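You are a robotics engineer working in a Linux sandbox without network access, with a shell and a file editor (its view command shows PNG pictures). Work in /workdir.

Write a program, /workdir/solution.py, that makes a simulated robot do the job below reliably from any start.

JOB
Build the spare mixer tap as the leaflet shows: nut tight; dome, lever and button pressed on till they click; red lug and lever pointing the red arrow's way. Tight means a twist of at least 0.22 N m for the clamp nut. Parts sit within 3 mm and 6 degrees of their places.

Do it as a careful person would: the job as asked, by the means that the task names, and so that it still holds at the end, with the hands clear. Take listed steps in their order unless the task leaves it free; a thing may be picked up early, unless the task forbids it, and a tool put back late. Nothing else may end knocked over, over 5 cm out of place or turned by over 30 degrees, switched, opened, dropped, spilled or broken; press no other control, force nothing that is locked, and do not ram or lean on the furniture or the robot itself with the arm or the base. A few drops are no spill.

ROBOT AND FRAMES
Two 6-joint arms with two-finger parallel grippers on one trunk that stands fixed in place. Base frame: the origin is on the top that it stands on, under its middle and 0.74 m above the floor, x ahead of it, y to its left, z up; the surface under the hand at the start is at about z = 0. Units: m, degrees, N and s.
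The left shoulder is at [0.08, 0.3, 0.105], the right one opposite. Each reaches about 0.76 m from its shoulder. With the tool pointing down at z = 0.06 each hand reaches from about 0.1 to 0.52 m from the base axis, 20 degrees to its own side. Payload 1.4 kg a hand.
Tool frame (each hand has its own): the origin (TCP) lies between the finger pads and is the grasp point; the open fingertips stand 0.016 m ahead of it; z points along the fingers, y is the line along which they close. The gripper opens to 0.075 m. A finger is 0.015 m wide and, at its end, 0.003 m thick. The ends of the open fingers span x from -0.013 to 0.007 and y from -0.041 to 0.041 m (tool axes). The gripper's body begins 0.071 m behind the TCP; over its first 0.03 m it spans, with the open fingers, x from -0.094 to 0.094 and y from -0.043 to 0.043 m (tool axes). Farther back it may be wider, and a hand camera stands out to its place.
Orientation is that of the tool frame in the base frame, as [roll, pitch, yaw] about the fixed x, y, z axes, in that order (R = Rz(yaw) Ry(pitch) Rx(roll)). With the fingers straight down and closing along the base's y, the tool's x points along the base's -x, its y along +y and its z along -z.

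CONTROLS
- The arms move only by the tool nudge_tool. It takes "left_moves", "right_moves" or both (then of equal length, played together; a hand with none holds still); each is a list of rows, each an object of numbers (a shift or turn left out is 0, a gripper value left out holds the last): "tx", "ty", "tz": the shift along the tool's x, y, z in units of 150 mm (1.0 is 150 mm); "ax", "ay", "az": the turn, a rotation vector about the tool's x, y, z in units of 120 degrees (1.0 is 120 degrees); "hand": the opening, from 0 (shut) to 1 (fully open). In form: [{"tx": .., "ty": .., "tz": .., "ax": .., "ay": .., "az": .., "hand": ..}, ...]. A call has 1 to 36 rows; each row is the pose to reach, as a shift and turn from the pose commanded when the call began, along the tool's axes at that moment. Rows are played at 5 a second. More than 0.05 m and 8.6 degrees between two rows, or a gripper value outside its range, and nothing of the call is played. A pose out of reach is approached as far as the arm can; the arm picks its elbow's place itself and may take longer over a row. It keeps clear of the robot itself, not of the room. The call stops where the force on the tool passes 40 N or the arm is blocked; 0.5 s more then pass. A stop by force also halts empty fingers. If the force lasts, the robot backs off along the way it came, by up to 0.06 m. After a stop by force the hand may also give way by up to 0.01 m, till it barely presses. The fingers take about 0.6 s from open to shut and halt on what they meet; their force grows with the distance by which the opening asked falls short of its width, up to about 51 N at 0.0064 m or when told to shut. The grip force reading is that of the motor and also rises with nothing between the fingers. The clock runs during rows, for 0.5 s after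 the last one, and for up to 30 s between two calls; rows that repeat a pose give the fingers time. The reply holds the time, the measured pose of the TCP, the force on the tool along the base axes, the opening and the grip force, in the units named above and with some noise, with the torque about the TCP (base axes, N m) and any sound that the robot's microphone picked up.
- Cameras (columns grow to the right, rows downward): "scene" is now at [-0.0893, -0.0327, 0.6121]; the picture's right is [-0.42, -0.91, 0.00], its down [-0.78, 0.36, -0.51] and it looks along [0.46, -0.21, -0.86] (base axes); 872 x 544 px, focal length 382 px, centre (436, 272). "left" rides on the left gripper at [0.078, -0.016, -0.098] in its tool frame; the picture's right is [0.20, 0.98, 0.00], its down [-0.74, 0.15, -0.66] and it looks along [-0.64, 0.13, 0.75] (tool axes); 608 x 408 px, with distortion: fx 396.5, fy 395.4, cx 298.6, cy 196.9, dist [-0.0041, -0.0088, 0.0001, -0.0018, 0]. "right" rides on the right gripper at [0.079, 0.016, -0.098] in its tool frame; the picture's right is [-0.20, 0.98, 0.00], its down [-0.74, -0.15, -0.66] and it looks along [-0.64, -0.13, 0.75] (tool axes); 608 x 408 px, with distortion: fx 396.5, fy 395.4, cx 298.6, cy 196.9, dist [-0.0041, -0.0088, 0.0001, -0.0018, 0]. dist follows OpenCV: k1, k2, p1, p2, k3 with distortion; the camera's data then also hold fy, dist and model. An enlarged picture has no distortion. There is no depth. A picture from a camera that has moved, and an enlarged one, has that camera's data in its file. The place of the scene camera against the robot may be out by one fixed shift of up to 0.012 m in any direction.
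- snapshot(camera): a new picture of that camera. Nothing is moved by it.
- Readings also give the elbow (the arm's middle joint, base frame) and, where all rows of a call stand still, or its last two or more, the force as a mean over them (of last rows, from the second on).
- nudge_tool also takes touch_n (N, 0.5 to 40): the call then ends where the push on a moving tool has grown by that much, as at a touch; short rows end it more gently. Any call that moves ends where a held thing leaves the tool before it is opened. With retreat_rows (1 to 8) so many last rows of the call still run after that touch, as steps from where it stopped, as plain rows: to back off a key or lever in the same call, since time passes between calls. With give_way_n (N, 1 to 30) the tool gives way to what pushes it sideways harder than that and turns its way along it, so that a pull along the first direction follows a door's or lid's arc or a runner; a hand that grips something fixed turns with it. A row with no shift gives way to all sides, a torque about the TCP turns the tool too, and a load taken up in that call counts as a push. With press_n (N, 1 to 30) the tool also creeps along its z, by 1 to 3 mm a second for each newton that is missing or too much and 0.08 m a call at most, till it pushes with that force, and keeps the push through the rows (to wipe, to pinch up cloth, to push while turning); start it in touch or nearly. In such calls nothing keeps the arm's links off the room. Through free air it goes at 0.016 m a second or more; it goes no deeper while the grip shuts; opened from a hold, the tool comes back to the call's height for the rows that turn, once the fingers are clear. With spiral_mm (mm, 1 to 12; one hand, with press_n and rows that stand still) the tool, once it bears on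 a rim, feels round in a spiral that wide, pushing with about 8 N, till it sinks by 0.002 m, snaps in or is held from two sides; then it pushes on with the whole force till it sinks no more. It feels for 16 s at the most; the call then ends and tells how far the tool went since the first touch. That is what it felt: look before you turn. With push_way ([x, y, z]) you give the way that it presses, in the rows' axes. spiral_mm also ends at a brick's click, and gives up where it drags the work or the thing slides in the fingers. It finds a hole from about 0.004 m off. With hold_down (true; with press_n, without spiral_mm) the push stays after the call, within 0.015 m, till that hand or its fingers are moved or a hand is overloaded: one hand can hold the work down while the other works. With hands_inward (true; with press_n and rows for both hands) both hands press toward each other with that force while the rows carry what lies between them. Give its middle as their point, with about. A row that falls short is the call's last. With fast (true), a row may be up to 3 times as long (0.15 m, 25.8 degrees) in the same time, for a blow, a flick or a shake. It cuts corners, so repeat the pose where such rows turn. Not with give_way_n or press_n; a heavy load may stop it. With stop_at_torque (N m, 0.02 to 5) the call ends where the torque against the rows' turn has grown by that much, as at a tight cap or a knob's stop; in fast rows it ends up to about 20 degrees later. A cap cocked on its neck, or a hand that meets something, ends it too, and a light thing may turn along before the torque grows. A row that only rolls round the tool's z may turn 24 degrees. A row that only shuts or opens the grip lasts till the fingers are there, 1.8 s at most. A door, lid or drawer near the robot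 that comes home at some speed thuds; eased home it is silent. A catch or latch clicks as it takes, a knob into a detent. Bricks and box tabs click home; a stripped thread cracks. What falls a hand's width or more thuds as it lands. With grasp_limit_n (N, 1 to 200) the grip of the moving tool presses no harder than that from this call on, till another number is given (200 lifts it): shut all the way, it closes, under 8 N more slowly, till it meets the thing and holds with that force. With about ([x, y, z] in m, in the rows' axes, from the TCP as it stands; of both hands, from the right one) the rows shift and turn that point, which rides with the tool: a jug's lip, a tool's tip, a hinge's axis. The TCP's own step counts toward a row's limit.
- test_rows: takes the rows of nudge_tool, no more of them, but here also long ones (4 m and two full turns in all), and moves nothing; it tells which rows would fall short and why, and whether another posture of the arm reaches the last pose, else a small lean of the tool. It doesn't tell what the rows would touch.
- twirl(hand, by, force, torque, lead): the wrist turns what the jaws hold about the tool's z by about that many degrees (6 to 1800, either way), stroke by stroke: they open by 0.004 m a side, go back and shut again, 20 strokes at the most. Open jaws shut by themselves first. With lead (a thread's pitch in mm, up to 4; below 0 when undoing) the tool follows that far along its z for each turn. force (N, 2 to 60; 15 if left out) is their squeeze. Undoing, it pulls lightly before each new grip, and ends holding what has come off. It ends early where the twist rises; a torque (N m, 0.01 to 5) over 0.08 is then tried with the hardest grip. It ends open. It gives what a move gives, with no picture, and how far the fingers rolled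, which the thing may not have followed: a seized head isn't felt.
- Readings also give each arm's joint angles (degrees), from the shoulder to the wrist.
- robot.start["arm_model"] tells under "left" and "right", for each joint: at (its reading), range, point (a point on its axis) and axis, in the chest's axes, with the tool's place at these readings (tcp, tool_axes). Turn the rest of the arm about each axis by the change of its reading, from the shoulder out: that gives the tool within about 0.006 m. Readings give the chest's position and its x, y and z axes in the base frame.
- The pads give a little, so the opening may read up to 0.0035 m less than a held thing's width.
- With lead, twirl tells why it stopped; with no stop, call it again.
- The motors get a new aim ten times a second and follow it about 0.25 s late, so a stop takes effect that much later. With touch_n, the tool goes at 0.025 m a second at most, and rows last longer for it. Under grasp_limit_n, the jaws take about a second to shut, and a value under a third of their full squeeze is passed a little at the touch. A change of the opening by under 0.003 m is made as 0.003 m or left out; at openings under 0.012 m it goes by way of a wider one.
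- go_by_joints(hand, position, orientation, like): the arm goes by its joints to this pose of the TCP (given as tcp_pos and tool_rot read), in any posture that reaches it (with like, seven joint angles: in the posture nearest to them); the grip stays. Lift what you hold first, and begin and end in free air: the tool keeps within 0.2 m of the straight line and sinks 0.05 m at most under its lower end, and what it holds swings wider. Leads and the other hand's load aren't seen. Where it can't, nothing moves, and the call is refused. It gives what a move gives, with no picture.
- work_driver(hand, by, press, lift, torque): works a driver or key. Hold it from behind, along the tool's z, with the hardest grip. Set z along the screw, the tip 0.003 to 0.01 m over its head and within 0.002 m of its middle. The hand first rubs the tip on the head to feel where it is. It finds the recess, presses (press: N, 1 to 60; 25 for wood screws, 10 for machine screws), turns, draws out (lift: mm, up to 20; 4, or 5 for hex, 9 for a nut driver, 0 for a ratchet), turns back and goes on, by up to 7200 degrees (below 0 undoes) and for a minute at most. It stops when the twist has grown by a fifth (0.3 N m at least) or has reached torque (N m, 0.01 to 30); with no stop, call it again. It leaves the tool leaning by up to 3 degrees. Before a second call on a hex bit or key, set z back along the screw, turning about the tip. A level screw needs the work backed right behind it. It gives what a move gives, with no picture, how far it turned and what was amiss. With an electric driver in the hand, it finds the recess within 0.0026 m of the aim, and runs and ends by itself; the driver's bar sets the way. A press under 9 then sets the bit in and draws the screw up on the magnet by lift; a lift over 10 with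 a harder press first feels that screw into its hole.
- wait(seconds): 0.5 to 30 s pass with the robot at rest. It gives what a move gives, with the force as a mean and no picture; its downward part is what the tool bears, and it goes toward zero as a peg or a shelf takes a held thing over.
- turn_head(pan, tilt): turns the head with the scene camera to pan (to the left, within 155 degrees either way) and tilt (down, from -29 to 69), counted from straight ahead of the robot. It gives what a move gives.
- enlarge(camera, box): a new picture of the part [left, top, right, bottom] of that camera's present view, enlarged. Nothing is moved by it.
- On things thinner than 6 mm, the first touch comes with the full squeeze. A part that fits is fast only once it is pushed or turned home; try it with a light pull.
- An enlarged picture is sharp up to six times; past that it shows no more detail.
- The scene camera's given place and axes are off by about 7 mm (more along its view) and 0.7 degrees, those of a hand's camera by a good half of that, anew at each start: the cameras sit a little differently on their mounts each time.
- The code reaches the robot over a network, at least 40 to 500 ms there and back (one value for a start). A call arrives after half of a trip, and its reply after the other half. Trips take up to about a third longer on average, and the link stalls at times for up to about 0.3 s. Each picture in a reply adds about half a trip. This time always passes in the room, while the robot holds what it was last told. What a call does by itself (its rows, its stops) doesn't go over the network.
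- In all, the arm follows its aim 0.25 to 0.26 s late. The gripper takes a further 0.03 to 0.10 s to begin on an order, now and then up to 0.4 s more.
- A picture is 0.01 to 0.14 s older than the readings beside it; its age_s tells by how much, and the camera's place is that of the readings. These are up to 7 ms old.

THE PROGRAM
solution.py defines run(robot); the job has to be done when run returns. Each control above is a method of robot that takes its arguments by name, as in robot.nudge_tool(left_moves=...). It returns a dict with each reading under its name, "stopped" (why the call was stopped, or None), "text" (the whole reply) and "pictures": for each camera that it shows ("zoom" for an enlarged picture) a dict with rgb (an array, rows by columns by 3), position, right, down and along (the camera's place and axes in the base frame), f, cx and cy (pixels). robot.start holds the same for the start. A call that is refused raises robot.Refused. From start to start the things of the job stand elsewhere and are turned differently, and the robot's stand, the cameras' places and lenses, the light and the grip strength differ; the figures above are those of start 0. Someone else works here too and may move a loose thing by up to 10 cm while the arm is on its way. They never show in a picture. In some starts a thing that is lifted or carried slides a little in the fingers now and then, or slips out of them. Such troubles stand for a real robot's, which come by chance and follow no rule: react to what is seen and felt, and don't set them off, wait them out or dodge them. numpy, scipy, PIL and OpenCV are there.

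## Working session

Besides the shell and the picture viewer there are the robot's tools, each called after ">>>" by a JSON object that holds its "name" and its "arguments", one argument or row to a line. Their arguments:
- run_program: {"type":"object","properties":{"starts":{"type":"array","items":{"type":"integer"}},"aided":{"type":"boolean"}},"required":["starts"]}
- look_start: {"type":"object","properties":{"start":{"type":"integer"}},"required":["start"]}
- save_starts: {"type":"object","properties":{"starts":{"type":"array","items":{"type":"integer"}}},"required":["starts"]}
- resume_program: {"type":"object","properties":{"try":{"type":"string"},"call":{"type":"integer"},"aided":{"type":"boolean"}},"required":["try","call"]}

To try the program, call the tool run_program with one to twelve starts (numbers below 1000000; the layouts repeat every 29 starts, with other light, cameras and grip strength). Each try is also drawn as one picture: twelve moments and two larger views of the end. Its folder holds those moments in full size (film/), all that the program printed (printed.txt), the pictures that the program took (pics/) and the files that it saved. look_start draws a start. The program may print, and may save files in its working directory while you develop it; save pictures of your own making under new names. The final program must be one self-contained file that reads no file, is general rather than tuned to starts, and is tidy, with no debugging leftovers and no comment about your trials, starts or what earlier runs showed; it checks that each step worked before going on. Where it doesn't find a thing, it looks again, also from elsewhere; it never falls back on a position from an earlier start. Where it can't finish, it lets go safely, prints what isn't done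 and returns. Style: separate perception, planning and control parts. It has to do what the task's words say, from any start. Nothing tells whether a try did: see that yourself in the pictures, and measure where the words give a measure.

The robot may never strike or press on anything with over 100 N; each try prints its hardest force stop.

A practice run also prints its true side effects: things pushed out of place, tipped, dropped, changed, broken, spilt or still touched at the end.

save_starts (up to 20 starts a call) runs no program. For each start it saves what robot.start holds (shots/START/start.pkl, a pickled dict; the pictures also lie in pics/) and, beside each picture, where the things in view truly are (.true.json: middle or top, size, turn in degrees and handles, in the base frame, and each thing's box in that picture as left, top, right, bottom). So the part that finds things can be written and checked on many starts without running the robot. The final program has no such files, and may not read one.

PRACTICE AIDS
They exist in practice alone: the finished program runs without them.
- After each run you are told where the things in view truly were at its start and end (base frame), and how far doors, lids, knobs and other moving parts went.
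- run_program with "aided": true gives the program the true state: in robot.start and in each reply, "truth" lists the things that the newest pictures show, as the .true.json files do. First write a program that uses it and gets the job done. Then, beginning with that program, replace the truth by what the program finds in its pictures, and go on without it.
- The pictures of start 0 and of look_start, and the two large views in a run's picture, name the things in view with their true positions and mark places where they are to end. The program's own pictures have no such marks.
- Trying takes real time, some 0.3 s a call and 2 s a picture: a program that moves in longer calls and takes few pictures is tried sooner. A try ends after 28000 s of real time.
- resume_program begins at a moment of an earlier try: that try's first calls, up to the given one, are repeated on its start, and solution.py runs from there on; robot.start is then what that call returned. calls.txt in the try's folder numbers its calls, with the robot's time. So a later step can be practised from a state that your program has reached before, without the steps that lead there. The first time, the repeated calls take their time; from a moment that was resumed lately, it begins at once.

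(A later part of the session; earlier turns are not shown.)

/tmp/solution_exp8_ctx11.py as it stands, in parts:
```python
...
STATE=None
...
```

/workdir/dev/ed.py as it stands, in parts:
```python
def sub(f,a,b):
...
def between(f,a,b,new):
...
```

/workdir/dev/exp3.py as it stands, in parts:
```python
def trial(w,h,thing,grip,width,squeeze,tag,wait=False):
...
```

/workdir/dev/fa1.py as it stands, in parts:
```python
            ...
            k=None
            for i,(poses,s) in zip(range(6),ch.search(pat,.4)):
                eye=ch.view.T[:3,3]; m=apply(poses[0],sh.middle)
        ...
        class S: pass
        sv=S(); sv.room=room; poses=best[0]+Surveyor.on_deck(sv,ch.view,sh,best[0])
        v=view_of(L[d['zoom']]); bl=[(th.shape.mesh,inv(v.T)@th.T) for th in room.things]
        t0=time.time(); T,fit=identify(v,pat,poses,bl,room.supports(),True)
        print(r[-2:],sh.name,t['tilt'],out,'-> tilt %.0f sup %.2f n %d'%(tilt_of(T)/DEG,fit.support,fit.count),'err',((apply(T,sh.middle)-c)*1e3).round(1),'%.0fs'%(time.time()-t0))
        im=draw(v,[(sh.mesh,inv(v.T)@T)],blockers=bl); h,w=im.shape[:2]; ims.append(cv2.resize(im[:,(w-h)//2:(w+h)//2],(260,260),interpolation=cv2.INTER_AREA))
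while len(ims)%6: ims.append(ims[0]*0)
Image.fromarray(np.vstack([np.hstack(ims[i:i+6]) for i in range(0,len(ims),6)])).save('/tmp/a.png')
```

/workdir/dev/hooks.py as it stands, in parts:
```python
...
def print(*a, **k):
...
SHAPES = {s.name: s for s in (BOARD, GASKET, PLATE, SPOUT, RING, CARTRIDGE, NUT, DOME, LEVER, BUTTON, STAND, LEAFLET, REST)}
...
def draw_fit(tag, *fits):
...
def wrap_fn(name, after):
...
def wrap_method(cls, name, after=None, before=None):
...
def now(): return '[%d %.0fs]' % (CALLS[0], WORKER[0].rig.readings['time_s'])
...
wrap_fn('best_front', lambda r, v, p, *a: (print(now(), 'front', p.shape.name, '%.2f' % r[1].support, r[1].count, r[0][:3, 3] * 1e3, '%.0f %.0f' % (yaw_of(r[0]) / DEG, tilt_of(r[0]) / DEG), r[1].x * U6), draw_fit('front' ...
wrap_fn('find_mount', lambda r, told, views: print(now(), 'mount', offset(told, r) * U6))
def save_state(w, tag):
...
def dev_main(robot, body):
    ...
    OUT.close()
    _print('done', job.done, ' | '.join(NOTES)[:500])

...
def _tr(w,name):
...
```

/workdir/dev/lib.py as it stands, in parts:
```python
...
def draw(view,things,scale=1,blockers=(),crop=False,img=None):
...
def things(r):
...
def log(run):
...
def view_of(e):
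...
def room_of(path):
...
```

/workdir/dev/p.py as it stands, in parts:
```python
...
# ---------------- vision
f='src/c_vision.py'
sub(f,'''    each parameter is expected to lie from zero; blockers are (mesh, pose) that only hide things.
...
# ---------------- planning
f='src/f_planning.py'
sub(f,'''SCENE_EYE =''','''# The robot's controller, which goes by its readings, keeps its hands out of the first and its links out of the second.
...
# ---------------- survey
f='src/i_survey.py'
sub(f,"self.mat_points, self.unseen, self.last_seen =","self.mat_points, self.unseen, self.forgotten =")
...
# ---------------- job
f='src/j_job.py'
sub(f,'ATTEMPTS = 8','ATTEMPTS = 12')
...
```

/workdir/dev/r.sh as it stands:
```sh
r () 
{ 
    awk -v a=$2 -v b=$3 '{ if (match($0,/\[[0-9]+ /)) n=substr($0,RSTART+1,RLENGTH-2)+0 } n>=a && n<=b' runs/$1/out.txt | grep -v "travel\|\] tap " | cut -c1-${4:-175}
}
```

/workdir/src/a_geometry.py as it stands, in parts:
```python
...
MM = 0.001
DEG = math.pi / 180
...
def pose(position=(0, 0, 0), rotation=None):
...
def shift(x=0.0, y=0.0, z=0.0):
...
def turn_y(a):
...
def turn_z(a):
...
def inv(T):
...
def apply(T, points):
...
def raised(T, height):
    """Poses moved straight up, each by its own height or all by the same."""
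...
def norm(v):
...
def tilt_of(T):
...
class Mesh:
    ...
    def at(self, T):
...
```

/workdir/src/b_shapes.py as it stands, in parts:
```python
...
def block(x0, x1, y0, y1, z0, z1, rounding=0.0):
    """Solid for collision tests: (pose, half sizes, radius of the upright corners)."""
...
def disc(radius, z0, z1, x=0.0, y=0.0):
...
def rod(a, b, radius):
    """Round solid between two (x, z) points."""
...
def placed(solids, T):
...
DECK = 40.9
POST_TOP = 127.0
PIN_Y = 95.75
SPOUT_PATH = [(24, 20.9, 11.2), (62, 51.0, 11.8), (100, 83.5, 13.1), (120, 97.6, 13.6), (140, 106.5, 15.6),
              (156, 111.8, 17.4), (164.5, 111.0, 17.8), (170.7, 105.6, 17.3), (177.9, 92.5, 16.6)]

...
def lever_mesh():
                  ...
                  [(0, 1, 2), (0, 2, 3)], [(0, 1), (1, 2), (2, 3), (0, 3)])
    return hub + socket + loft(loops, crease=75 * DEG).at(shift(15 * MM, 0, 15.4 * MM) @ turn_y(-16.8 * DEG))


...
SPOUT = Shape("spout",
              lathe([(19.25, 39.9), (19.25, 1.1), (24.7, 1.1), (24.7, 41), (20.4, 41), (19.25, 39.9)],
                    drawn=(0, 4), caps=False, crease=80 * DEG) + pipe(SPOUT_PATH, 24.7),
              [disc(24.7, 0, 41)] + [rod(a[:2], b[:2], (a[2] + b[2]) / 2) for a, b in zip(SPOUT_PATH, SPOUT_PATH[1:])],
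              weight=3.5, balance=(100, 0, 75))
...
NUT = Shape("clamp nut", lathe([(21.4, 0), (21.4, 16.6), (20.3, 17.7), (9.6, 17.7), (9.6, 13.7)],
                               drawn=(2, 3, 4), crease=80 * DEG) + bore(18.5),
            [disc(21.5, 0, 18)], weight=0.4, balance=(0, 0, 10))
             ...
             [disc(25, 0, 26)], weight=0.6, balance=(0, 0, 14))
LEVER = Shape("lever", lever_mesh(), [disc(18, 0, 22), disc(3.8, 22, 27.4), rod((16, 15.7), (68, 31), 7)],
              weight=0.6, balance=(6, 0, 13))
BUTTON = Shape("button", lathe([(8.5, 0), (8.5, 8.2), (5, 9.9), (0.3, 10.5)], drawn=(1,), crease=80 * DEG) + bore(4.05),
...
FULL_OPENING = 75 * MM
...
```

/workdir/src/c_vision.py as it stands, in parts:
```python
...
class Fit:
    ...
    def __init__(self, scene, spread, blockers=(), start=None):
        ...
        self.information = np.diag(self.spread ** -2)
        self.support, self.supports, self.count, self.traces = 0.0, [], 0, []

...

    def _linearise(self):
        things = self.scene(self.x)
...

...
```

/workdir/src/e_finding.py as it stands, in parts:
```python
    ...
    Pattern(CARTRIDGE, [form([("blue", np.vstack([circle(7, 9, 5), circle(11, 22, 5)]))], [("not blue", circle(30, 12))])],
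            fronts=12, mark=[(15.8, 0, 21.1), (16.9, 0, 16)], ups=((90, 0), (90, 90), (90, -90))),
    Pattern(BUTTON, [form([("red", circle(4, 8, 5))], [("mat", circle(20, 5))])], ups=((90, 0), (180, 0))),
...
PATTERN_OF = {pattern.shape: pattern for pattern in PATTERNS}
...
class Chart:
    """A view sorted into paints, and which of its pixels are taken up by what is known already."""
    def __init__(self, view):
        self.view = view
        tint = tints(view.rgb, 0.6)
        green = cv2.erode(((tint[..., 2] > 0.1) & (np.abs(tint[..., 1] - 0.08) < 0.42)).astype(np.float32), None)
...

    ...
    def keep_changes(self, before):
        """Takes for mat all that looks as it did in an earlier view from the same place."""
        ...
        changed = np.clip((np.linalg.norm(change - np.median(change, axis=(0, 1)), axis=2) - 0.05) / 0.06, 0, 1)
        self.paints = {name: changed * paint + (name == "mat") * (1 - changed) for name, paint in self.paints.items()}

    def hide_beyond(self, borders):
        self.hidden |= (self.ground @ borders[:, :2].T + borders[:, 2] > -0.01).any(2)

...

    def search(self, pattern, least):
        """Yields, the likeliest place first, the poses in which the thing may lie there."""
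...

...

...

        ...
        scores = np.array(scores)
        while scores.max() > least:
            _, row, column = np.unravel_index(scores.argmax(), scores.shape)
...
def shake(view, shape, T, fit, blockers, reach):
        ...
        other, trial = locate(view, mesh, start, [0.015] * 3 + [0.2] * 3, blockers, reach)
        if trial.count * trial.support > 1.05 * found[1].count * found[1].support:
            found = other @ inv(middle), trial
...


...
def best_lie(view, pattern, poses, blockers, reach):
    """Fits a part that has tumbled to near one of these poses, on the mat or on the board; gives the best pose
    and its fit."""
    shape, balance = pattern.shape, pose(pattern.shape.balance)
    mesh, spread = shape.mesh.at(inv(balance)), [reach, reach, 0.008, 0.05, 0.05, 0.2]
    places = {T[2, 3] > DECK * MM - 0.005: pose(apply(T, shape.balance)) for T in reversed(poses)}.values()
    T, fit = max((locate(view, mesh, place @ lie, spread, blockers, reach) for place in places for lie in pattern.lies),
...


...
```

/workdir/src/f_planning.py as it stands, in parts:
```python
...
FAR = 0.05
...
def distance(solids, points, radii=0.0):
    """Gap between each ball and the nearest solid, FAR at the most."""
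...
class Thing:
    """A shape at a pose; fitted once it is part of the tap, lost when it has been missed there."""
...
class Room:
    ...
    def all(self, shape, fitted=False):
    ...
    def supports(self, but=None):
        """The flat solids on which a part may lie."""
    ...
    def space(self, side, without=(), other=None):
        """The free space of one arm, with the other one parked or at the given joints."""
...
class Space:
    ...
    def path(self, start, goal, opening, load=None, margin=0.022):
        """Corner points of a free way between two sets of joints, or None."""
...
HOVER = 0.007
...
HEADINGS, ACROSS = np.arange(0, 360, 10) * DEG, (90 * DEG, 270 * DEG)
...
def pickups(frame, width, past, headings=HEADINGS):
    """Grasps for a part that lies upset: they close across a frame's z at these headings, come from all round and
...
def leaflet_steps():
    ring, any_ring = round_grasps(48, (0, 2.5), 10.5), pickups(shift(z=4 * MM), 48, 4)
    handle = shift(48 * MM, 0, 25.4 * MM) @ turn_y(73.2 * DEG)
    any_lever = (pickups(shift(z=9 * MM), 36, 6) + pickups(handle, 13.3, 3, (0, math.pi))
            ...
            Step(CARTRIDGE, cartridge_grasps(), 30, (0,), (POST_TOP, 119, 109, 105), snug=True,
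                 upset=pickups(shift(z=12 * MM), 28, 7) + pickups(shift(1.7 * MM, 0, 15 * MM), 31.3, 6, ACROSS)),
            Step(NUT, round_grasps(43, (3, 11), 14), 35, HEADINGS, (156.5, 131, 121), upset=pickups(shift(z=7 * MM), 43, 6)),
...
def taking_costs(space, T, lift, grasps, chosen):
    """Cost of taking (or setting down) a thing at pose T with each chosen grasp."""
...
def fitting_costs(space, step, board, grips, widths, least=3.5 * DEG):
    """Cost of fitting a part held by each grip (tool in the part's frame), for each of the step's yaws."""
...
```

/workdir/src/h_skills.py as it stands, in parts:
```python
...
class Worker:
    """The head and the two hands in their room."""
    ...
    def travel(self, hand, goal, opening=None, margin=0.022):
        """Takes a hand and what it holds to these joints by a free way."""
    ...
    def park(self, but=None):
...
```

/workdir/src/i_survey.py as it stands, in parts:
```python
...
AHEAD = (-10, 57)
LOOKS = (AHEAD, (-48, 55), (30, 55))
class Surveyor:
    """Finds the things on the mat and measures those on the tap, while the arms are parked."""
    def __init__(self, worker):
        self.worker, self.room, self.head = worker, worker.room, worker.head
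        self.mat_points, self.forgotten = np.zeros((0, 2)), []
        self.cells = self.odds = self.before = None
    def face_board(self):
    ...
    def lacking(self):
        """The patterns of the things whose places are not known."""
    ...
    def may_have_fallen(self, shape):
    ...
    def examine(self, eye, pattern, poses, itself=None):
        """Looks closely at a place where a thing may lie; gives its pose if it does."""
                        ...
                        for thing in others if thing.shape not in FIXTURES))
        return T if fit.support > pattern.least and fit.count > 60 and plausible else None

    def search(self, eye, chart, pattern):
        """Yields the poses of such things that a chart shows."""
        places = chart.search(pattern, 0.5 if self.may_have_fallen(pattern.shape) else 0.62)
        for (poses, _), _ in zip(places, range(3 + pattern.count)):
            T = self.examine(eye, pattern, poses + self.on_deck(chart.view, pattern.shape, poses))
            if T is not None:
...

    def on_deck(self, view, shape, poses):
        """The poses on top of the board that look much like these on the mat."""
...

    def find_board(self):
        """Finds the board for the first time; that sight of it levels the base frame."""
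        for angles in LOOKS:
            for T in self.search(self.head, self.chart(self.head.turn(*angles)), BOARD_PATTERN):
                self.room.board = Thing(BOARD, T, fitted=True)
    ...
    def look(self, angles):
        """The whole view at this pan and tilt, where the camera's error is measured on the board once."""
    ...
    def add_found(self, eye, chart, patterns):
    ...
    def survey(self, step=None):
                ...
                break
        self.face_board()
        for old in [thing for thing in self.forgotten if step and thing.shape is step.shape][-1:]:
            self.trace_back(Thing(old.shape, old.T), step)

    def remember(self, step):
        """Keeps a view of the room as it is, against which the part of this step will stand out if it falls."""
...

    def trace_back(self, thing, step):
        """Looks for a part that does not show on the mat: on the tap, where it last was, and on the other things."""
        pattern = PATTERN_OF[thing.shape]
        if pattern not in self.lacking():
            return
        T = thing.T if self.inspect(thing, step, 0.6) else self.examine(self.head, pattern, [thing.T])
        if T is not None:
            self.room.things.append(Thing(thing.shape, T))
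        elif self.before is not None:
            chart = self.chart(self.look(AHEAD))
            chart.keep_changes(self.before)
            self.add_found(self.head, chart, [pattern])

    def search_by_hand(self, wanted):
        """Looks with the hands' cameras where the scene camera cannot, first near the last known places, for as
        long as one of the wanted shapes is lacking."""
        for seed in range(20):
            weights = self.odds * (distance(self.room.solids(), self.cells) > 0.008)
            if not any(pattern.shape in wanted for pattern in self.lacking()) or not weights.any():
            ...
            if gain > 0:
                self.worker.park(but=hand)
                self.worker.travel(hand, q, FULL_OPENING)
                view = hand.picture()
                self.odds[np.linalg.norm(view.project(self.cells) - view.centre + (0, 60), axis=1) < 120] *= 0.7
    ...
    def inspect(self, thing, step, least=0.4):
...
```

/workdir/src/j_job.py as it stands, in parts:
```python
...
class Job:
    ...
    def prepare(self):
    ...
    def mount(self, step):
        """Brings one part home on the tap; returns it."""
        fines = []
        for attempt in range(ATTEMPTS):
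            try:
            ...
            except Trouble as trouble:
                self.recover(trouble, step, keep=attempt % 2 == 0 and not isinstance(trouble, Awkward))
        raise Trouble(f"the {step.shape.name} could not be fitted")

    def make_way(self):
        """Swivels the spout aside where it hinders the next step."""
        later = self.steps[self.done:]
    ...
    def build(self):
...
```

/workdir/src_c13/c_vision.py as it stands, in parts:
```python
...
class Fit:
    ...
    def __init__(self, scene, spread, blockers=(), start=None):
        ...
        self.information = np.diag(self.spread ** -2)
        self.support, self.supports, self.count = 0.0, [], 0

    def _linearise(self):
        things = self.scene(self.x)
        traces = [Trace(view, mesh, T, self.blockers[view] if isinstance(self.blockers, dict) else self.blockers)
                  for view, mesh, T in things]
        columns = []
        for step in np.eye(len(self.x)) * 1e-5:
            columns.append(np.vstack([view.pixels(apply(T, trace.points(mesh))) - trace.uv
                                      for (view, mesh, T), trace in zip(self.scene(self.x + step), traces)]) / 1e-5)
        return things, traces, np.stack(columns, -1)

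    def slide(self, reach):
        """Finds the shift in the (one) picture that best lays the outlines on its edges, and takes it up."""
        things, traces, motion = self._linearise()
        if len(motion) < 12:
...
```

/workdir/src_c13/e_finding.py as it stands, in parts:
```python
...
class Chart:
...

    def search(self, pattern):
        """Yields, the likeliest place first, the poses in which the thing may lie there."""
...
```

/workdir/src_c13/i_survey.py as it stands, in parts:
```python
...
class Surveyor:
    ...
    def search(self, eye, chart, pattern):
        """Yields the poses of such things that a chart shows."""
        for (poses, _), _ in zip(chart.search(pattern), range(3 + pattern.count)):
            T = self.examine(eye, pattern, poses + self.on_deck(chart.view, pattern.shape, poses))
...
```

```bash
cd /workdir; python - <<'EOF'
import sys; sys.path.insert(0,'dev')
from ed import *
f='src/b_shapes.py'
sub(f,'.at(shift(15 * MM, 0, 15.4 * MM) @ turn_y(-16.8 * DEG))','.at(HANDLE)')
sub(f,'PIN_Y = 95.75\n','PIN_Y = 95.75\nHANDLE = shift(15 * MM, 0, 15.4 * MM) @ turn_y(-16.8 * DEG)\n')
sub(f,'disc(3.8, 22, 27.4), rod((16, 15.7), (68, 31), 7)],\n              weight','disc(3.8, 22, 27.4)]\n              + placed([block(0, 55, -7, 7, -2.4, 2.4)], HANDLE), weight')
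sub('src/f_planning.py','handle = shift(48 * MM, 0, 25.4 * MM) @ turn_y(73.2 * DEG)','handle = HANDLE @ shift(x=30 * MM) @ turn_y(90 * DEG)')
EOF
cd dev; cat > ho3.py <<'EOF'
from lib import *
steps=leaflet_steps(); step=steps[5]; sh=step.shape
room,st=room_of('024_start72/state_*_cartridge.pkl'); th=room.all(sh)[0]; room.things=[room.board,th]
print(room.board.T[:3,3])
for lie in PATTERN_OF[sh].lies[1::4]:
    lie=raised(lie,-apply(lie,sh.mesh.vertices)[:,2].min())
    c=taking_costs(room.space('right',[th]),shift(.35,-.45)@lie,.025,step.pickups,slice(None))
    print((lie[:3,:3]@np.eye(3))[2].round(1),lie[2,3].round(4),np.isfinite(c).sum(),c.min().round(1))
EOF
python ho3.py; sed -i 's/t%.0f up%d g%.0f b%s.%(tilt_of(lie)\/DEG,/t%.0f up%d g%.0f b%s'"'"'%(math.acos(lie[2,0])\/DEG,/' ho2.py; python ho2.py | grep "^cart\|^lever"
```

```text
[0.3178 0.251  0.    ]
[1. 0. 0.] 0.0138 10 0.0
[1. 0. 0.] 0.0138 7 0.0
[1. 0. 0.] 0.0138 15 0.1
[0. 1. 0.] 0.0138 4 0.0
[0. 1. 0.] 0.0138 2 0.0
[0. 1. 0.] 0.0138 5 0.1
[ 0. -1.  0.] 0.0138 5 0.0
[ 0. -1.  0.] 0.0138 2 0.0
[ 0. -1.  0.] 0.0138 4 0.1
cartridge {'n': 96, 'up': 90, 'pick': 65} t90 up1 g50 b[202.  42.]; t90 up1 g16 b[160. -13.]; t90 up1 g50 b[145.  26.]; t0 up0 g23 b[116.  55.]; t90 up1 g1 b[ 102. -167.]; t90 up0 g50 b[163.   6.]; t90 up1 g9 b[-102.  -48.]; t90 up1 g4 b[-101.  -30.]; t90 up1 g26 b[-234.   32.]; t0 up1 g22 b[-206.   77.]; t90 up1 g31 b[-190.  127.]; t90 up1 g0 b[-86. -28.]
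lever {'n': 96, 'up': 94, 'pick': 93} t95 up1 g50 b[176.  18.]; t85 up0 g28 b[145.  18.]; t95 up0 g3 b[104. -48.]
```

```bash
cd /workdir; python - <<'EOF'
import sys; sys.path.insert(0,'dev')
from ed import *
f='src/f_planning.py'
sub(f,'upset=pickups(shift(z=12 * MM), 28, 7) + pickups(shift(1.7 * MM, 0, 15 * MM), 31.3, 6, ACROSS)),','upset=any_cartridge),')
sub(f,'    handle = HANDLE @','''    any_cartridge = sum((pickups(turn_z(aside * DEG) @ shift(1.7 * MM, 0, 15 * MM), 31, 6, ACROSS)
                         for aside in range(-20, 21, 10)), pickups(shift(z=12 * MM), 28, 6))
    handle = HANDLE @''')
sub('src/e_finding.py','ups=((90, 0), (90, 90), (90, -90))','ups=((90, 0), (90, 125), (90, -125))')
EOF
cd dev; python ho2.py | grep "^cart"; cd ..
cat > dev/exp12.py <<'EOF'
LIMIT=3000
DROP=[None]; WANT={}; RNG=[None]
_lc=Rig.call
def _dropping(self,name,**a):
    if DROP[0] is not None and name=='nudge_tool':
        rows=a.get('left_moves') or a.get('right_moves')
        k=DROP[0]
        for i,r in enumerate(rows):
            if i>=k: r['hand']=1.0
        DROP[0]=max(0,k-len(rows))
    return _lc(self,name,**a)
Rig.call=_dropping
_hover=Worker.hover
def _hovered(w,hand,step,witnessed):
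    if WANT.get(step.shape.name,0)>0:
        WANT[step.shape.name]-=1; thing=hand.load
        costs=fitting_costs(w.room.space(hand.side,[thing]),step,w.room.board.T,inv(hand.held)[None],np.array([hand.opening()]),1*DEG)[0]
        q=hand.arm.joints(raised(w.room.board.T,0.012)@shift(z=step.entry+HOVER)@turn_z(step.yaws[costs.argmin()])@inv(hand.held))
        corners=None if np.isnan(q).any() else w.space(hand).path(hand.goal,q,hand.opening(),(thing.shape,hand.held))
        if corners is not None:
            rows=sum(max(np.abs(a-b).max()/ROW_TURN,norm(hand.arm.tool(a)[:3,3]-hand.arm.tool(b)[:3,3])/ROW_SHIFT) for a,b in zip(corners,corners[1:]))/0.8
            DROP[0]=int(RNG[0].uniform(0.3,0.9)*rows); wd=hand.width; hand.width=0
            try: hand.through(corners,pace=0.8)
            except Trouble as e: print('drop trouble',e)
            DROP[0]=None; hand.fingers(FULL_OPENING); hand.load=None; thing.T,thing.lost=hand.part(),True
            w.rig.call('snapshot',camera='scene'); _tr(w,step.shape.name)
            raise Missing('DROP '+step.shape.name[:4])
    return _hover(w,hand,step,witnessed)
Worker.hover=_hovered
def _pc(r,room,th,*a):
    if tilt_of(th.T)>35*DEG: NOTES.append('%s t%.0f %s%.0f'%(th.shape.name[:4],tilt_of(th.T)/DEG,'H' if r.handed else 'R' if r.spot is not None else 'D',r.cost))
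wrap_fn('plan_carry',_pc)
wrap_method(Job,'fetch',before=lambda j,step,f:save_state(j.worker,'f_'+step.shape.name) if f else None)
def body(job):
    if not STATE: job.prepare()
    RNG[0]=np.random.default_rng(int(abs(job.room.board.T[0,3])*1e6))
    WANT.update(DROPS)
    try: job.build(); print('The tap is built.')
    except Trouble as trouble: job.give_up(trouble)
DROPS={'cartridge':1,'clamp nut':1,'dome':1,'lever':1,'button':1}
def run(robot): dev_main(robot,body)
EOF
sed -i "s/' | '.join(NOTES)\[:500\]/' | '.join(NOTES)[:700]/" dev/hooks.py
ls runs/024_start72/state*; python build.py dev/exp12.py runs/024_start72/state_*_cartridge.pkl
```

```text
cartridge {'n': 96, 'up': 90, 'pick': 83} t125 up1 g16 b[160. -13.]; t125 up1 g50 b[145.  26.]; t0 up0 g23 b[116.  55.]; t0 up1 g3 b[-94.  77.]; t125 up1 g1 b[-173.   61.]; t125 up1 g32 b[167. -62.]; t125 up1 g9 b[-123.   62.]; t0 up1 g7 b[-100.  -89.]; t125 up1 g10 b[105.  29.]; t125 up0 g13 b[258.  75.]; t125 up1 g50 b[-309.  329.]; t125 up0 g16 b[-333.  158.]
runs/024_start72/state_053_gasket.pkl
runs/024_start72/state_078_deck_plate.pkl
runs/024_start72/state_101_bearing_ring.pkl
runs/024_start72/state_162_spout.pkl
runs/024_start72/state_218_bearing_ring.pkl
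runs/024_start72/state_242_cartridge.pkl
runs/024_start72/state_276_clamp_nut.pkl
runs/024_start72/state_296_tighten.pkl
runs/024_start72/state_352_dome.pkl
runs/024_start72/state_379_lever.pkl
runs/024_start72/state_442_button.pkl
3284 lines
```

>>> {"name": "resume_program", "arguments": {
  "try": "runs/024_start72",
  "call": 242,
  "aided": true
}}

```text
start 72: the program ran to its end; ended at 945 s after 236 calls; force stops 0; side effects: none; picture: runs/027_start72/film.png
truly, at the start (base frame, m): mixer tap body middle [0.318, 0.235, 0.064], turned 86.0 degrees; deck gasket middle [0.359, 0.493, 0.016], turned 11.0 degrees; deck plate middle [0.341, 0.583, 0.02], turned 11.0 degrees; bearing ring middle [0.458, 0.087, 0.004], turned 58.0 degrees; swivel spout middle [0.52, -0.087, 0.077], turned 10.0 degrees; bearing ring middle [0.222, -0.243, 0.004], turned -101.0 degrees; tap cartridge middle [0.426, -0.034, 0.026], turned 85.0 degrees; clamp nut middle [0.136, -0.043, 0.009], turned 7.0 degrees; dome cover middle [0.146, 0.037, 0.013], turned 42.0 degrees; steel lever middle [0.108, -0.13, 0.017], turned -159.0 degrees; lever button middle [0.214, 0.028, 0.005], turned 150.0 degrees; leaflet middle [0.604, 0.27, 0.133], turned -90.0 degrees; plate rest middle [0.35, 0.538, 0.007], turned -79.0 degrees; spout stand middle [0.519, -0.081, 0.029], turned -80.0 degrees
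truly, at the end (base frame, m): mixer tap body middle [0.318, 0.235, 0.064], turned 86.0 degrees; deck gasket middle [0.318, 0.236, 0.043], turned -94.0 degrees; deck plate middle [0.317, 0.235, 0.051], turned -94.0 degrees; bearing ring middle [0.318, 0.235, 0.06], turned 4.0 degrees; swivel spout middle [0.404, 0.229, 0.125], turned 86.0 degrees; bearing ring middle [0.318, 0.235, 0.11], turned -44.0 degrees; tap cartridge middle [0.319, 0.235, 0.131], turned 86.0 degrees; clamp nut middle [0.348, 0.121, 0.058], turned 67.0 degrees; dome cover middle [0.146, 0.037, 0.013], turned 42.0 degrees; steel lever middle [0.108, -0.13, 0.017], turned -159.0 degrees; lever button middle [0.214, 0.028, 0.005], turned 150.0 degrees
done 6 252 DROP cart. | cart t89 H5 | 325 DROP clam. | clam t78 D2 | 336 clamp nut is not where it was. | clam t78 D2 | 348 clamp nut is not where it was. | clam t78 D2 | 362 clamp nut is not where it was. | clam t78 D3 | 373 clamp nut is not where it was. | clam t74 Dinf | 394 clamp nut cannot be taken where it lies. | clam t78 D3 | 404 clamp nut is not where it was. | clam t78 D4 | 419 clamp nut is not where it was. | clam t78 D4 | 433 clamp nut is not where it was. | clam t78 D5 | 445 clamp nut is not where it was. | clam t78 D5 | 459 clamp nut is not where it was. | clam t78 D6 | 470 clamp nut is not where it was. | 478 Stopped, as the clamp nut could not be fitted. Not done: clamp nut, dome, l
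```

```bash
cd /workdir; . dev/r.sh; r runs/027_start72 325 337 150 | grep -v "travel\|settled" | head -30; ls runs/027_start72/fit_2[5-9]* runs/027_start72/fit_33*; python - <<'EOF'
import sys; sys.path.insert(0,'dev')
from lib import *
L={e['n']:e for e in log('027_start72')}
ns=[n for n in L if 'pic' in L[n] and (258<=n<=275 or 328<=n<=336)]
print([(n,L[n]['name'],L[n].get('side')) for n in ns])
ns=[n for n in ns if L[n]['name']=='enlarge']
ims=[cv2.putText(cv2.resize(view_of(L[n]).rgb,(400,260),interpolation=cv2.INTER_AREA),str(n),(4,20),0,.7,(255,255,0),2) for n in ns][-8:]
while len(ims)%4: ims.append(ims[0]*0)
Image.fromarray(np.vstack([np.hstack(ims[i:i+4]) for i in range(0,len(ims),4)])).save('/tmp/a.png')
EOF
```

```text
runs/027_start72/fit_256_front.jpg
runs/027_start72/fit_258_front.jpg
runs/027_start72/fit_259_ontap.jpg
runs/027_start72/fit_270_ontap.jpg
runs/027_start72/fit_273_front.jpg
runs/027_start72/fit_282_held.jpg
runs/027_start72/fit_285_front.jpg
runs/027_start72/fit_294_held.jpg
runs/027_start72/fit_299_held.jpg
runs/027_start72/fit_299_tri.jpg
runs/027_start72/fit_331_front.jpg
runs/027_start72/fit_332_front.jpg
runs/027_start72/fit_333_front.jpg
runs/027_start72/fit_336_front.jpg
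[(258, 'enlarge', 'scene'), (259, 'enlarge', 'scene'), (270, 'enlarge', 'scene'), (271, 'snapshot', 'scene'), (273, 'enlarge', 'right'), (328, 'snapshot', 'scene'), (329, 'enlarge', 'scene'), (330, 'snapshot', 'scene'), (331, 'enlarge', 'scene'), (332, 'enlarge', 'scene'), (333, 'enlarge', 'scene'), (334, 'snapshot', 'scene'), (336, 'enlarge', 'left')]awk: fatal: cannot open file `runs/runs/027_start72/out.txt' for reading: No such file or directory
```

View /tmp/a.png

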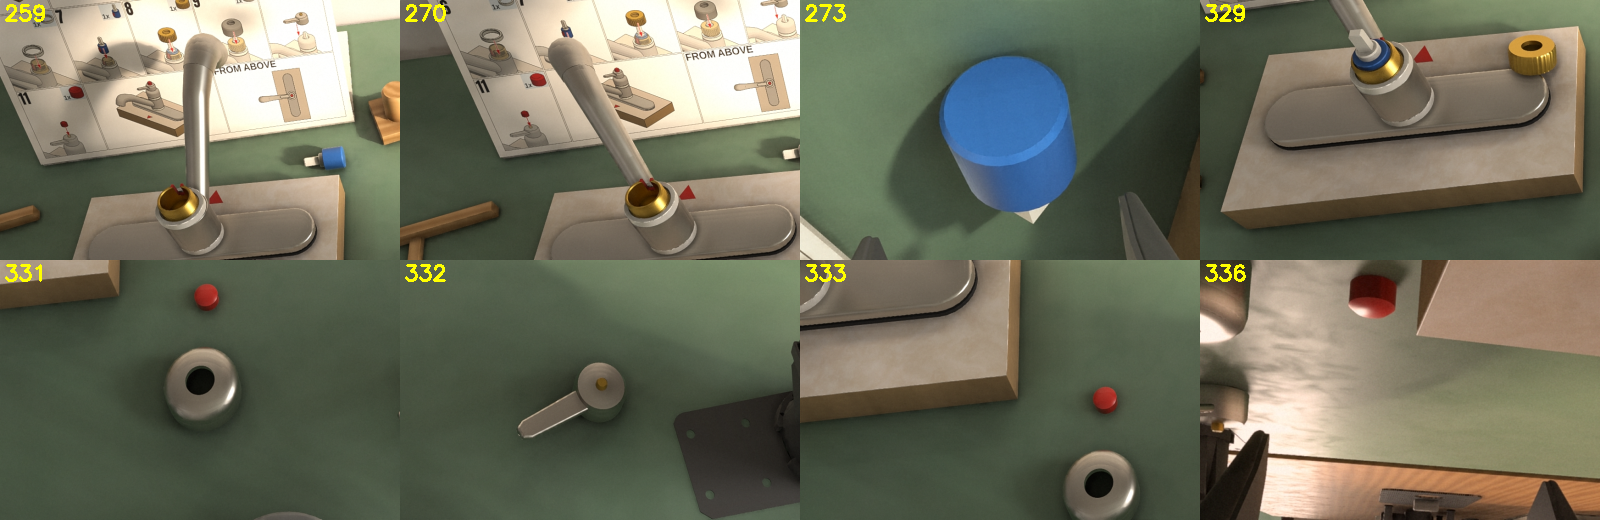

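```bash
cd /workdir; . dev/r.sh; r 027_start72 325 337 130 | grep  "front\|truth\|==" | head -12; r 027_start72 270 295 150 | grep -v "tapfit" | cut -c1-150 | head -24; cat > /tmp/e1.py <<'EOF'
import sys; sys.path.insert(0,'dev')
from ed import *
f='src/e_finding.py'
sub(f,'def search(self, pattern, least):','def search(self, pattern):')
sub(f,'while scores.max() > least:','while scores.max() > self.least:')
sub(f,'''        self.view = view
        tint''','''        self.view, self.least = view, 0.62
        tint''')
sub(f,'''for name, paint in self.paints.items()}

    def hide_beyond''','''for name, paint in self.paints.items()}
        self.least = 0.48

    def hide_beyond''')
f='src/i_survey.py'
sub(f,'''        places = chart.search(pattern, 0.5 if self.may_have_fallen(pattern.shape) else 0.62)
        for (poses, _), _ in zip(places, range(3 + pattern.count)):''','''        for (poses, _), _ in zip(chart.search(pattern), range(3 + pattern.count)):''')
sub(f,'''        return T if fit.support > pattern.least and fit.count > 60 and plausible else None''',
'''        least = max(pattern.least, 0.6 * (fallen and shape is not SPOUT and tilt_of(T) > 3 * DEG))
        return T if fit.support > least and fit.count > 60 and plausible else None''')
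sub(f,'''        for angles in LOOKS:
            self.take_in''','''        for old in [thing for thing in self.forgotten if step and thing.shape is step.shape][-1:]:
            self.trace_back(Thing(old.shape, old.T), step)
        for angles in LOOKS:
            self.take_in''')
sub(f,'''        self.face_board()
        for old in [thing for thing in self.forgotten if step and thing.shape is step.shape][-1:]:
            self.trace_back(Thing(old.shape, old.T), step)

''','''        self.face_board()

''')
between(f,'    def trace_back','    def search_by_hand','''    def trace_back(self, thing, step):
        """Looks for a lost part on the tap, then wherever the room has changed, and then where it last lay."""
        pattern = PATTERN_OF[thing.shape]
        if pattern in self.lacking() and self.inspect(thing, step, 0.6):
            self.room.things.append(thing)
        if pattern in self.lacking() and self.before is not None:
            chart = self.chart(self.look(AHEAD))
            chart.keep_changes(self.before)
            self.add_found(self.head, chart, [pattern])
        if pattern in self.lacking() and thing.T[2, 3] < 0.07:
            T = self.examine(self.head, pattern, [thing.T])
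            self.room.things += [] if T is None else [Thing(thing.shape, T)]

''')
sub('dev/hooks.py',"wrap_fn('find_mount'","wrap_fn('identify',lambda r,v,p,*a:(print(now(),'IDENT',p.shape.name,'%.2f'%r[1].support,r[1].count,r[0][:3,3]*1e3,'t%.0f'%(tilt_of(r[0])/DEG)),draw_fit('ident',r[1])) if a[-1] else None)\nwrap_fn('find_mount'")
EOF
python /tmp/e1.py; sed -i 's/ch.search(pat,.4)/ch.search(pat)/' dev/fa1.py; ls runs/027_start72/state*; python - <<'EOF'
import sys; sys.path.insert(0,'dev')
from lib import *
L={e['n']:e for e in log('027_start72')}
e=L[333]; v=view_of(e); th=[Thing(SHAPES[n],T,f) for n,T,f in e['world']['things']]; T=[T for n,T,f in L[336]['world']['things'] if n=='clamp nut'][0]
T2,fit=locate(v,NUT.mesh,T,[.002]*3+[.02]*3,[(t.shape.mesh,inv(v.T)@t.T) for t in th],.002); print(fit.support,fit.count,T[:3,3])
EOF
```

```text
[329 633s] front board 0.97 361 [318.12 251.18  -0.35] -3 0 [ 0.27  0.17 -0.35  0.05 -0.06  0.02]
[331 633s] front clamp nut 0.00 0 [150.  50.   0.] 0 0 [0. 0. 0. 0. 0. 0.]
[332 633s] front clamp nut 0.33 66 [ 122.16 -139.27   -3.6 ] -0 0 [-3.84  2.73 -3.6  -0.16  0.2  -0.  ]
[333 633s] front clamp nut 0.32 48 [242.16 121.65   3.61] -0 0 [ 5.16  5.65  3.61  0.18  0.05 -0.  ]
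== survey [333 633s] lack [] 271 25
== [334 633s] clamp nut [225.85  94.78  56.78] left 2.3  None
[336 648s] front clamp nut 0.11 41 [235.49  92.66  60.61] -79 73 [ 9.63 -2.12  3.84  4.52  0.27 -1.63]
[270 515s] ontap spout 0.82 178 [-0.3   0.08 63.92  0.04  1.63 29.12]
   truth swivel spout [0.397, 0.271, 0.125] 115.0 2 [0.058, 0.191]
== [271 515s] cartridge [440.31  94.65  13.31] right 5.4 HANDED None
[273 526s] front cartridge 0.97 182 [439.26  93.89  16.02] 44 91 [-1.05 -0.77  2.71 -1.47  3.14 -0.26]
   [276 532s] settled miss [-0.53 -0.41 -1.92 -0.34  0.32  0.02] F [-0.8  0.2  0.1] M [ 0.01 -0.01 -0.02] op 44.0 0.1
   [279 535s] settled miss [ 0.75  0.45  2.54  0.26 -0.3   0.25] F [-0.7  0.2 -0.7] M [ 0.   -0.01  0.02] op 44.0 0.1
   [280 537s] fingers miss [ 0.82  0.69  6.62  0.53 -0.6   0.2 ] F [-1.   0.4 -0.3] M [-0.01  0.02  0.02] op 26.5 25.8
[282 539s] held 0.89 150 [ 2.36 -0.43  2.11  0.09  0.42 -0.37]
[285 550s] front cartridge 0.75 211 [275.94 -57.78 132.28] -43 58 [ 1.53  0.96  4.12 -1.63 -1.91 -0.42]
   [286 553s] settled miss [ 0.41  0.26 -0.68 -0.05  0.32  0.01] F [1.  0.1 0.8] M [-0.01  0.    0.  ] op 27.0 0.0
   [287 554s] settled miss [-0.24  0.34 -1.08  0.03  0.5   0.01] F [ 0.3  0.2 -0.2] M [0.01 0.02 0.  ] op 27.0 0.1
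   [288 556s] fingers miss [-0.65  0.43 -0.7  -0.14  0.36 -0.01] F [ 0.6 -0.2 -0.4] M [-0.01  0.06  0.02] op 9.2 31.6
   [290 558s] fingers miss [-0.5   0.2  -0.11  0.    0.    0.1 ] F [1.3 0.4 0.3] M [-0.03 -0.01  0.  ] op 42.4 0.1
[294 569s] held 0.76 200 [-2.09  0.37  2.14  0.35  3.   -0.5 ]
runs/027_start72/state_242_cartridge.pkl
runs/027_start72/state_271_f_cartridge.pkl
runs/027_start72/state_315_clamp_nut.pkl
runs/027_start72/state_334_f_clamp_nut.pkl
runs/027_start72/state_345_f_clamp_nut.pkl
runs/027_start72/state_360_f_clamp_nut.pkl
runs/027_start72/state_371_f_clamp_nut.pkl
runs/027_start72/state_394_f_clamp_nut.pkl
runs/027_start72/state_401_f_clamp_nut.pkl
runs/027_start72/state_416_f_clamp_nut.pkl
runs/027_start72/state_431_f_clamp_nut.pkl
runs/027_start72/state_442_f_clamp_nut.pkl
runs/027_start72/state_457_f_clamp_nut.pkl
runs/027_start72/state_468_f_clamp_nut.pkl
0.7097701149425287 247 [0.2259 0.0948 0.0568]
```

```bash
cd /workdir; python - <<'EOF'
import sys; sys.path.insert(0,'dev')
from lib import *
L={e['n']:e for e in log('027_start72')}
e=L[333]; v=view_of(e); th=[Thing(SHAPES[n],T,f) for n,T,f in e['world']['things']]; T=[T for n,T,f in L[336]['world']['things'] if n=='clamp nut'][0]
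a=draw(v,[(NUT.mesh,inv(v.T)@T)],blockers=[(t.shape.mesh,inv(v.T)@t.T) for t in th])
ch=Chart(view_of(L[330])); b=(np.dstack([ch.paints['brass'],ch.paints['mat']*.5,ch.paints['wood']])*255).astype(np.uint8)
Image.fromarray(np.hstack([cv2.resize(a,(654,408)),cv2.resize(b,(654,408))])).save('/tmp/a.png')
EOF
```

```text
(no output)
```

View /tmp/a.png

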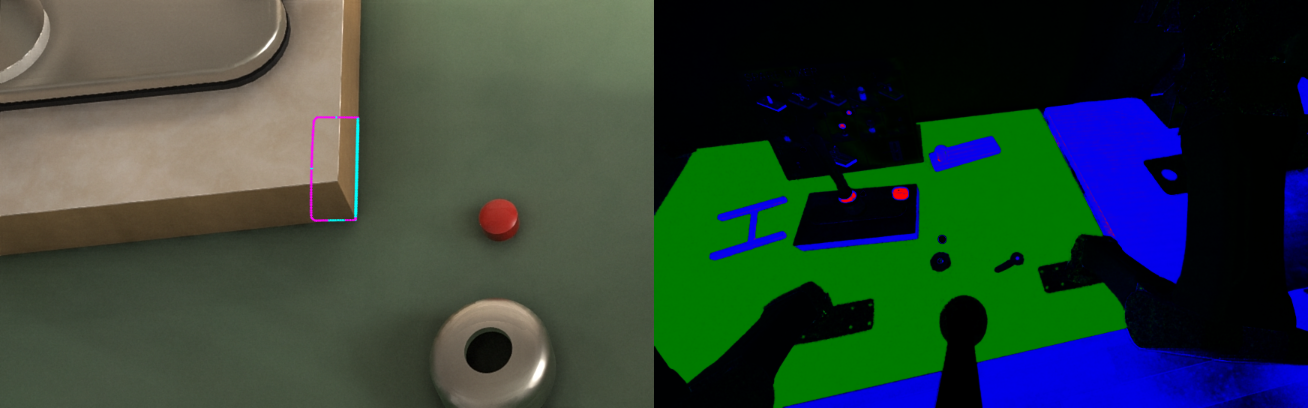

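```bash
cd /workdir; cat > /tmp/e1.py <<'EOF'
import sys; sys.path.insert(0,'dev')
from ed import *
f='src/c_vision.py'
between(f,'        self.support, self.supports, self.count, self.traces','    def _linearise','''        self.support, self.supports, self.count = 0.0, [], 0
        self.traces, self.hits = [], []

    def coverage(self):
        """Length and share of the first outline that was found, where lines that fall together count once."""
        if not self.count:
            return 0.0, 0.0
        cell = max(4.0, self.traces[0].spacing)
        hit, whole = (len(np.unique(uv // cell, axis=0)) for uv in (self.traces[0].uv[self.hits[0]], self.traces[0].uv))
        return hit * cell, hit / whole

    def merit(self):
        return math.prod(self.coverage()) * self.support

''')
f='src/e_finding.py'
sub(f,'if trial.count * trial.support > 1.05 * found[1].count * found[1].support:','if trial.merit() > 1.05 * found[1].merit():')
f='src/i_survey.py'
between(f,'        least = max(pattern.least','    def search(self, eye','''        if fallen and shape is not SPOUT and tilt_of(T) > 3 * DEG:
            plausible &= min(fit.support, fit.coverage()[1]) > 0.6
        return T if fit.support > pattern.least and fit.count > 60 and plausible else None

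''')
sub('dev/fa1.py',"sup %.2f n %d'%(tilt_of(T)/DEG,fit.support,fit.count)","sup %.2f cov %.2f'%(tilt_of(T)/DEG,fit.support,fit.coverage()[1])")
EOF
python /tmp/e1.py; cd dev; python fa1.py 025_start0 025_start1 | cut -d'>' -f2 | tr '\n' ';' | sed 's/ err \[[^]]*\]//g'; cd ..;  python build.py dev/exp12.py runs/027_start72/state_315_clamp_nut.pkl
```

```text
 tilt 179 sup 0.89 cov 0.91 1s; tilt 90 sup 0.83 cov 0.88 6s; tilt 90 sup 0.92 cov 0.93 13s; tilt 0 sup 0.89 cov 0.93 2s; tilt 0 sup 0.85 cov 0.88 1s; tilt 0 sup 0.83 cov 0.88 2s; tilt 0 sup 0.88 cov 0.90 0s; tilt 76 sup 0.76 cov 0.82 14s;t1 button 0 [None, None] NOT FOUND; tilt 93 sup 0.76 cov 0.79 7s; tilt 156 sup 0.93 cov 0.95 13s; tilt 0 sup 0.85 cov 0.89 1s; tilt 0 sup 0.81 cov 0.86 1s; tilt 0 sup 0.85 cov 0.88 1s; tilt 0 sup 0.90 cov 0.92 0s; tilt 0 sup 0.88 cov 0.91 0s; tilt 0 sup 0.87 cov 0.91 0s; tilt 74 sup 0.76 cov 0.77 14s;3295 lines
```

>>> {"name": "resume_program", "arguments": {
  "try": "runs/027_start72",
  "call": 315,
  "aided": true
}}

```text
start 72: the program ran to its end; ended at 3001 s after 955 calls; force stops 0; side effects: none; picture: runs/028_start72/film.png
truly, at the start (base frame, m): mixer tap body middle [0.318, 0.235, 0.064], turned 86.0 degrees; deck gasket middle [0.359, 0.493, 0.016], turned 11.0 degrees; deck plate middle [0.341, 0.583, 0.02], turned 11.0 degrees; bearing ring middle [0.458, 0.087, 0.004], turned 58.0 degrees; swivel spout middle [0.52, -0.087, 0.077], turned 10.0 degrees; bearing ring middle [0.222, -0.243, 0.004], turned -101.0 degrees; tap cartridge middle [0.426, -0.034, 0.026], turned 85.0 degrees; clamp nut middle [0.136, -0.043, 0.009], turned 7.0 degrees; dome cover middle [0.146, 0.037, 0.013], turned 42.0 degrees; steel lever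 middle [0.108, -0.13, 0.017], turned -159.0 degrees; lever button middle [0.214, 0.028, 0.005], turned 150.0 degrees; leaflet middle [0.604, 0.27, 0.133], turned -90.0 degrees; plate rest middle [0.35, 0.538, 0.007], turned -79.0 degrees; spout stand middle [0.519, -0.081, 0.029], turned -80.0 degrees
truly, at the end (base frame, m): mixer tap body middle [0.318, 0.235, 0.064], turned 86.0 degrees; deck gasket middle [0.318, 0.236, 0.043], turned -94.0 degrees; deck plate middle [0.317, 0.235, 0.051], turned -94.0 degrees; bearing ring middle [0.317, 0.235, 0.06], turned 9.0 degrees; swivel spout middle [0.397, 0.271, 0.125], turned 115.0 degrees; bearing ring middle [0.318, 0.235, 0.11], turned -8.0 degrees; dome cover middle [0.318, 0.235, 0.127], turned 112.0 degrees; steel lever middle [0.343, 0.233, 0.159], turned 86.0 degrees; lever button middle [0.318, 0.145, 0.061], turned -180.0 degrees
done 9 325 DROP clam. | 432 DROP dome. | 506 DROP leve. | 562 DROP butt. | 635 button was not found. | 703 button was not found. | 775 button was not found. | 845 button was not found. | 912 button was not found. | 983 button was not found. | 1052 button was not found. | 1113 button was not found. | 1181 button was not found. | 1247 button was not found. | EXC  time limit')
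                                        ^^^^^^^^^^^^^^^^^^^^^^^^^^^^^^^^^^^^
RuntimeError: dev time limit
```

```bash
cd /workdir; . dev/r.sh; r 028_start72 562 575 130 | grep  "IDENT\|truth\|==\|ontap" | head -12; grep "IDENT" runs/028_start72/out.txt | head -12; python - <<'EOF'
import sys; sys.path.insert(0,'dev')
from lib import *
L={e['n']:e for e in log('028_start72')}
ns=[n for n in L if 'pic' in L[n] and (563<=n<=575)]
print([(n,L[n]['name']) for n in ns])
ims=[cv2.putText(cv2.resize(view_of(L[n]).rgb,(400,260),interpolation=cv2.INTER_AREA),str(n),(4,20),0,.7,(255,255,0),2) for n in ns][:4]
Image.fromarray(np.hstack(ims)).save('/tmp/a.png')
EOF
```

```text
[567 1115s] ontap button 0.24 32 [ -0.1    0.01 162.02  -0.04   0.02  49.82]
   truth lever button [0.318, 0.145, 0.061] -180.0 0 [0.056, 0.067]
[569 1115s] IDENT button 0.00 0 [332.02 168.63  42.5 ] t0
[570 1115s] IDENT button 0.48 104 [  32.1  -197.93    7.61] t80
[571 1115s] IDENT button 0.30 60 [ 33.21 218.64  -0.12] t0
[572 1115s] IDENT button 0.34 57 [ 87.98 222.63   7.8 ] t90
[332 633s] IDENT clamp nut 0.88 333 [262.14  26.69   0.17] t0
[334 633s] IDENT clamp nut 0.90 341 [262.35  26.72  -0.15] t0
[439 864s] IDENT dome 0.89 227 [314.67 166.79  56.06] t0
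[441 864s] IDENT dome 0.79 288 [314.1  166.54  56.17] t0
[514 993s] IDENT lever 0.74 272 [131.92 -61.08   0.19] t0
[516 993s] IDENT lever 0.75 276 [132.08 -61.14  -0.23] t0
[569 1115s] IDENT button 0.00 0 [332.02 168.63  42.5 ] t0
[570 1115s] IDENT button 0.48 104 [  32.1  -197.93    7.61] t80
[571 1115s] IDENT button 0.30 60 [ 33.21 218.64  -0.12] t0
[572 1115s] IDENT button 0.34 57 [ 87.98 222.63   7.8 ] t90
[640 1313s] IDENT button 0.00 0 [332.02 168.63  42.5 ] t0
[641 1313s] IDENT button 0.30 55 [  40.47 -195.51   -0.18] t0
[(565, 'snapshot'), (566, 'enlarge'), (567, 'enlarge'), (568, 'snapshot'), (569, 'enlarge'), (570, 'enlarge'), (571, 'enlarge'), (572, 'enlarge'), (573, 'snapshot'), (575, 'snapshot')]
```

View /tmp/a.png

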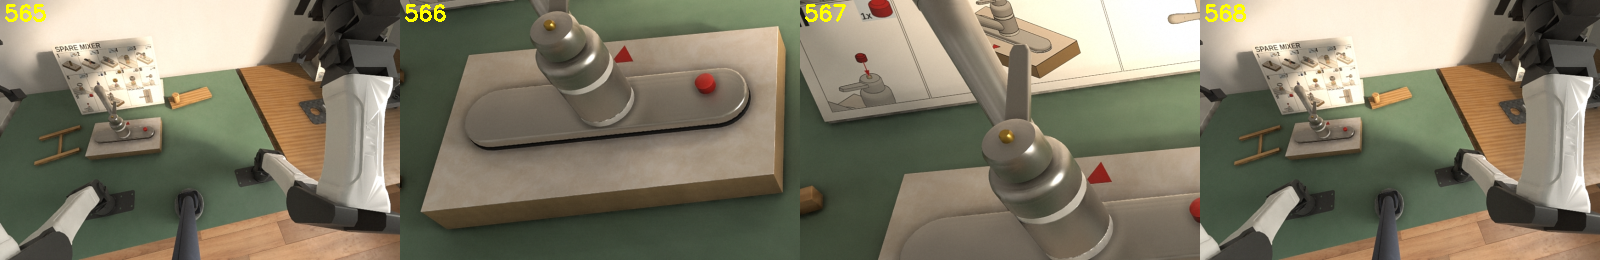

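```bash
cd /workdir; cat > /tmp/e1.py <<'EOF'
import sys; sys.path.insert(0,'dev')
from ed import *
f='src/i_survey.py'
between(f,'    def on_deck','    def find_board','''    def on_supports(self, view, shape, poses):
        """The poses on top of other things that look much like these on the mat."""
        found = []
        for where, half, rounding in self.room.supports() if self.may_have_fallen(shape) else ():
            rays = [view.T[:3, 3] - apply(T, shape.middle) for T in poses]
            higher = [pose(ray * (where[2, 3] + half[2]) / ray[2]) @ T for ray, T in zip(rays, poses)]
            found += [T for T in higher
                      if distance([(where, half, rounding)], apply(T, shape.middle)[None])[0] < min(shape.top, FAR)]
        return found

''')
sub(f,'self.on_deck(','self.on_supports(')
sub(f,'''        for seed in range(20):
''','''        for seed in self.views + np.arange(20):
''')
sub(f,'''                self.worker.park(but=hand)
                self.worker.travel(hand, q, FULL_OPENING)
''','''                self.views += 1
                self.worker.park(but=hand)
                self.worker.travel(hand, q, FULL_OPENING)
''')
sub(f,'self.mat_points, self.forgotten = np.zeros((0, 2)), []','self.mat_points, self.forgotten, self.views = np.zeros((0, 2)), [], 0')
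f='src/e_finding.py'
sub(f,'''near one of these poses, on the mat or on the board; gives the best pose
    and its fit."""''','''near one of these poses; gives the best pose and its fit."""''')
sub(f,'''{T[2, 3] > DECK * MM - 0.005: pose(''','''{round(T[2, 3] / 0.016): pose(''')
f='src/j_job.py'
sub(f,'''        fines = []
''','''        fines, searches = [], 0
''')
sub(f,'''and not isinstance(trouble, Awkward))
''','''and not isinstance(trouble, Awkward))
                searches = 0 if self.room.all(step.shape) else searches + 1
                if searches == 3:
                    raise Missing(f"the {step.shape.name} was not found")
''')
sub('dev/fa1.py',"sv=S(); sv.room=room; poses=best[0]+Surveyor.on_deck(","sv=S(); sv.room=room; sv.may_have_fallen=lambda s:True; poses=best[0]+Surveyor.on_supports(")
EOF
python /tmp/e1.py; python build.py dev/exp12.py
```

```text
3300 lines
```

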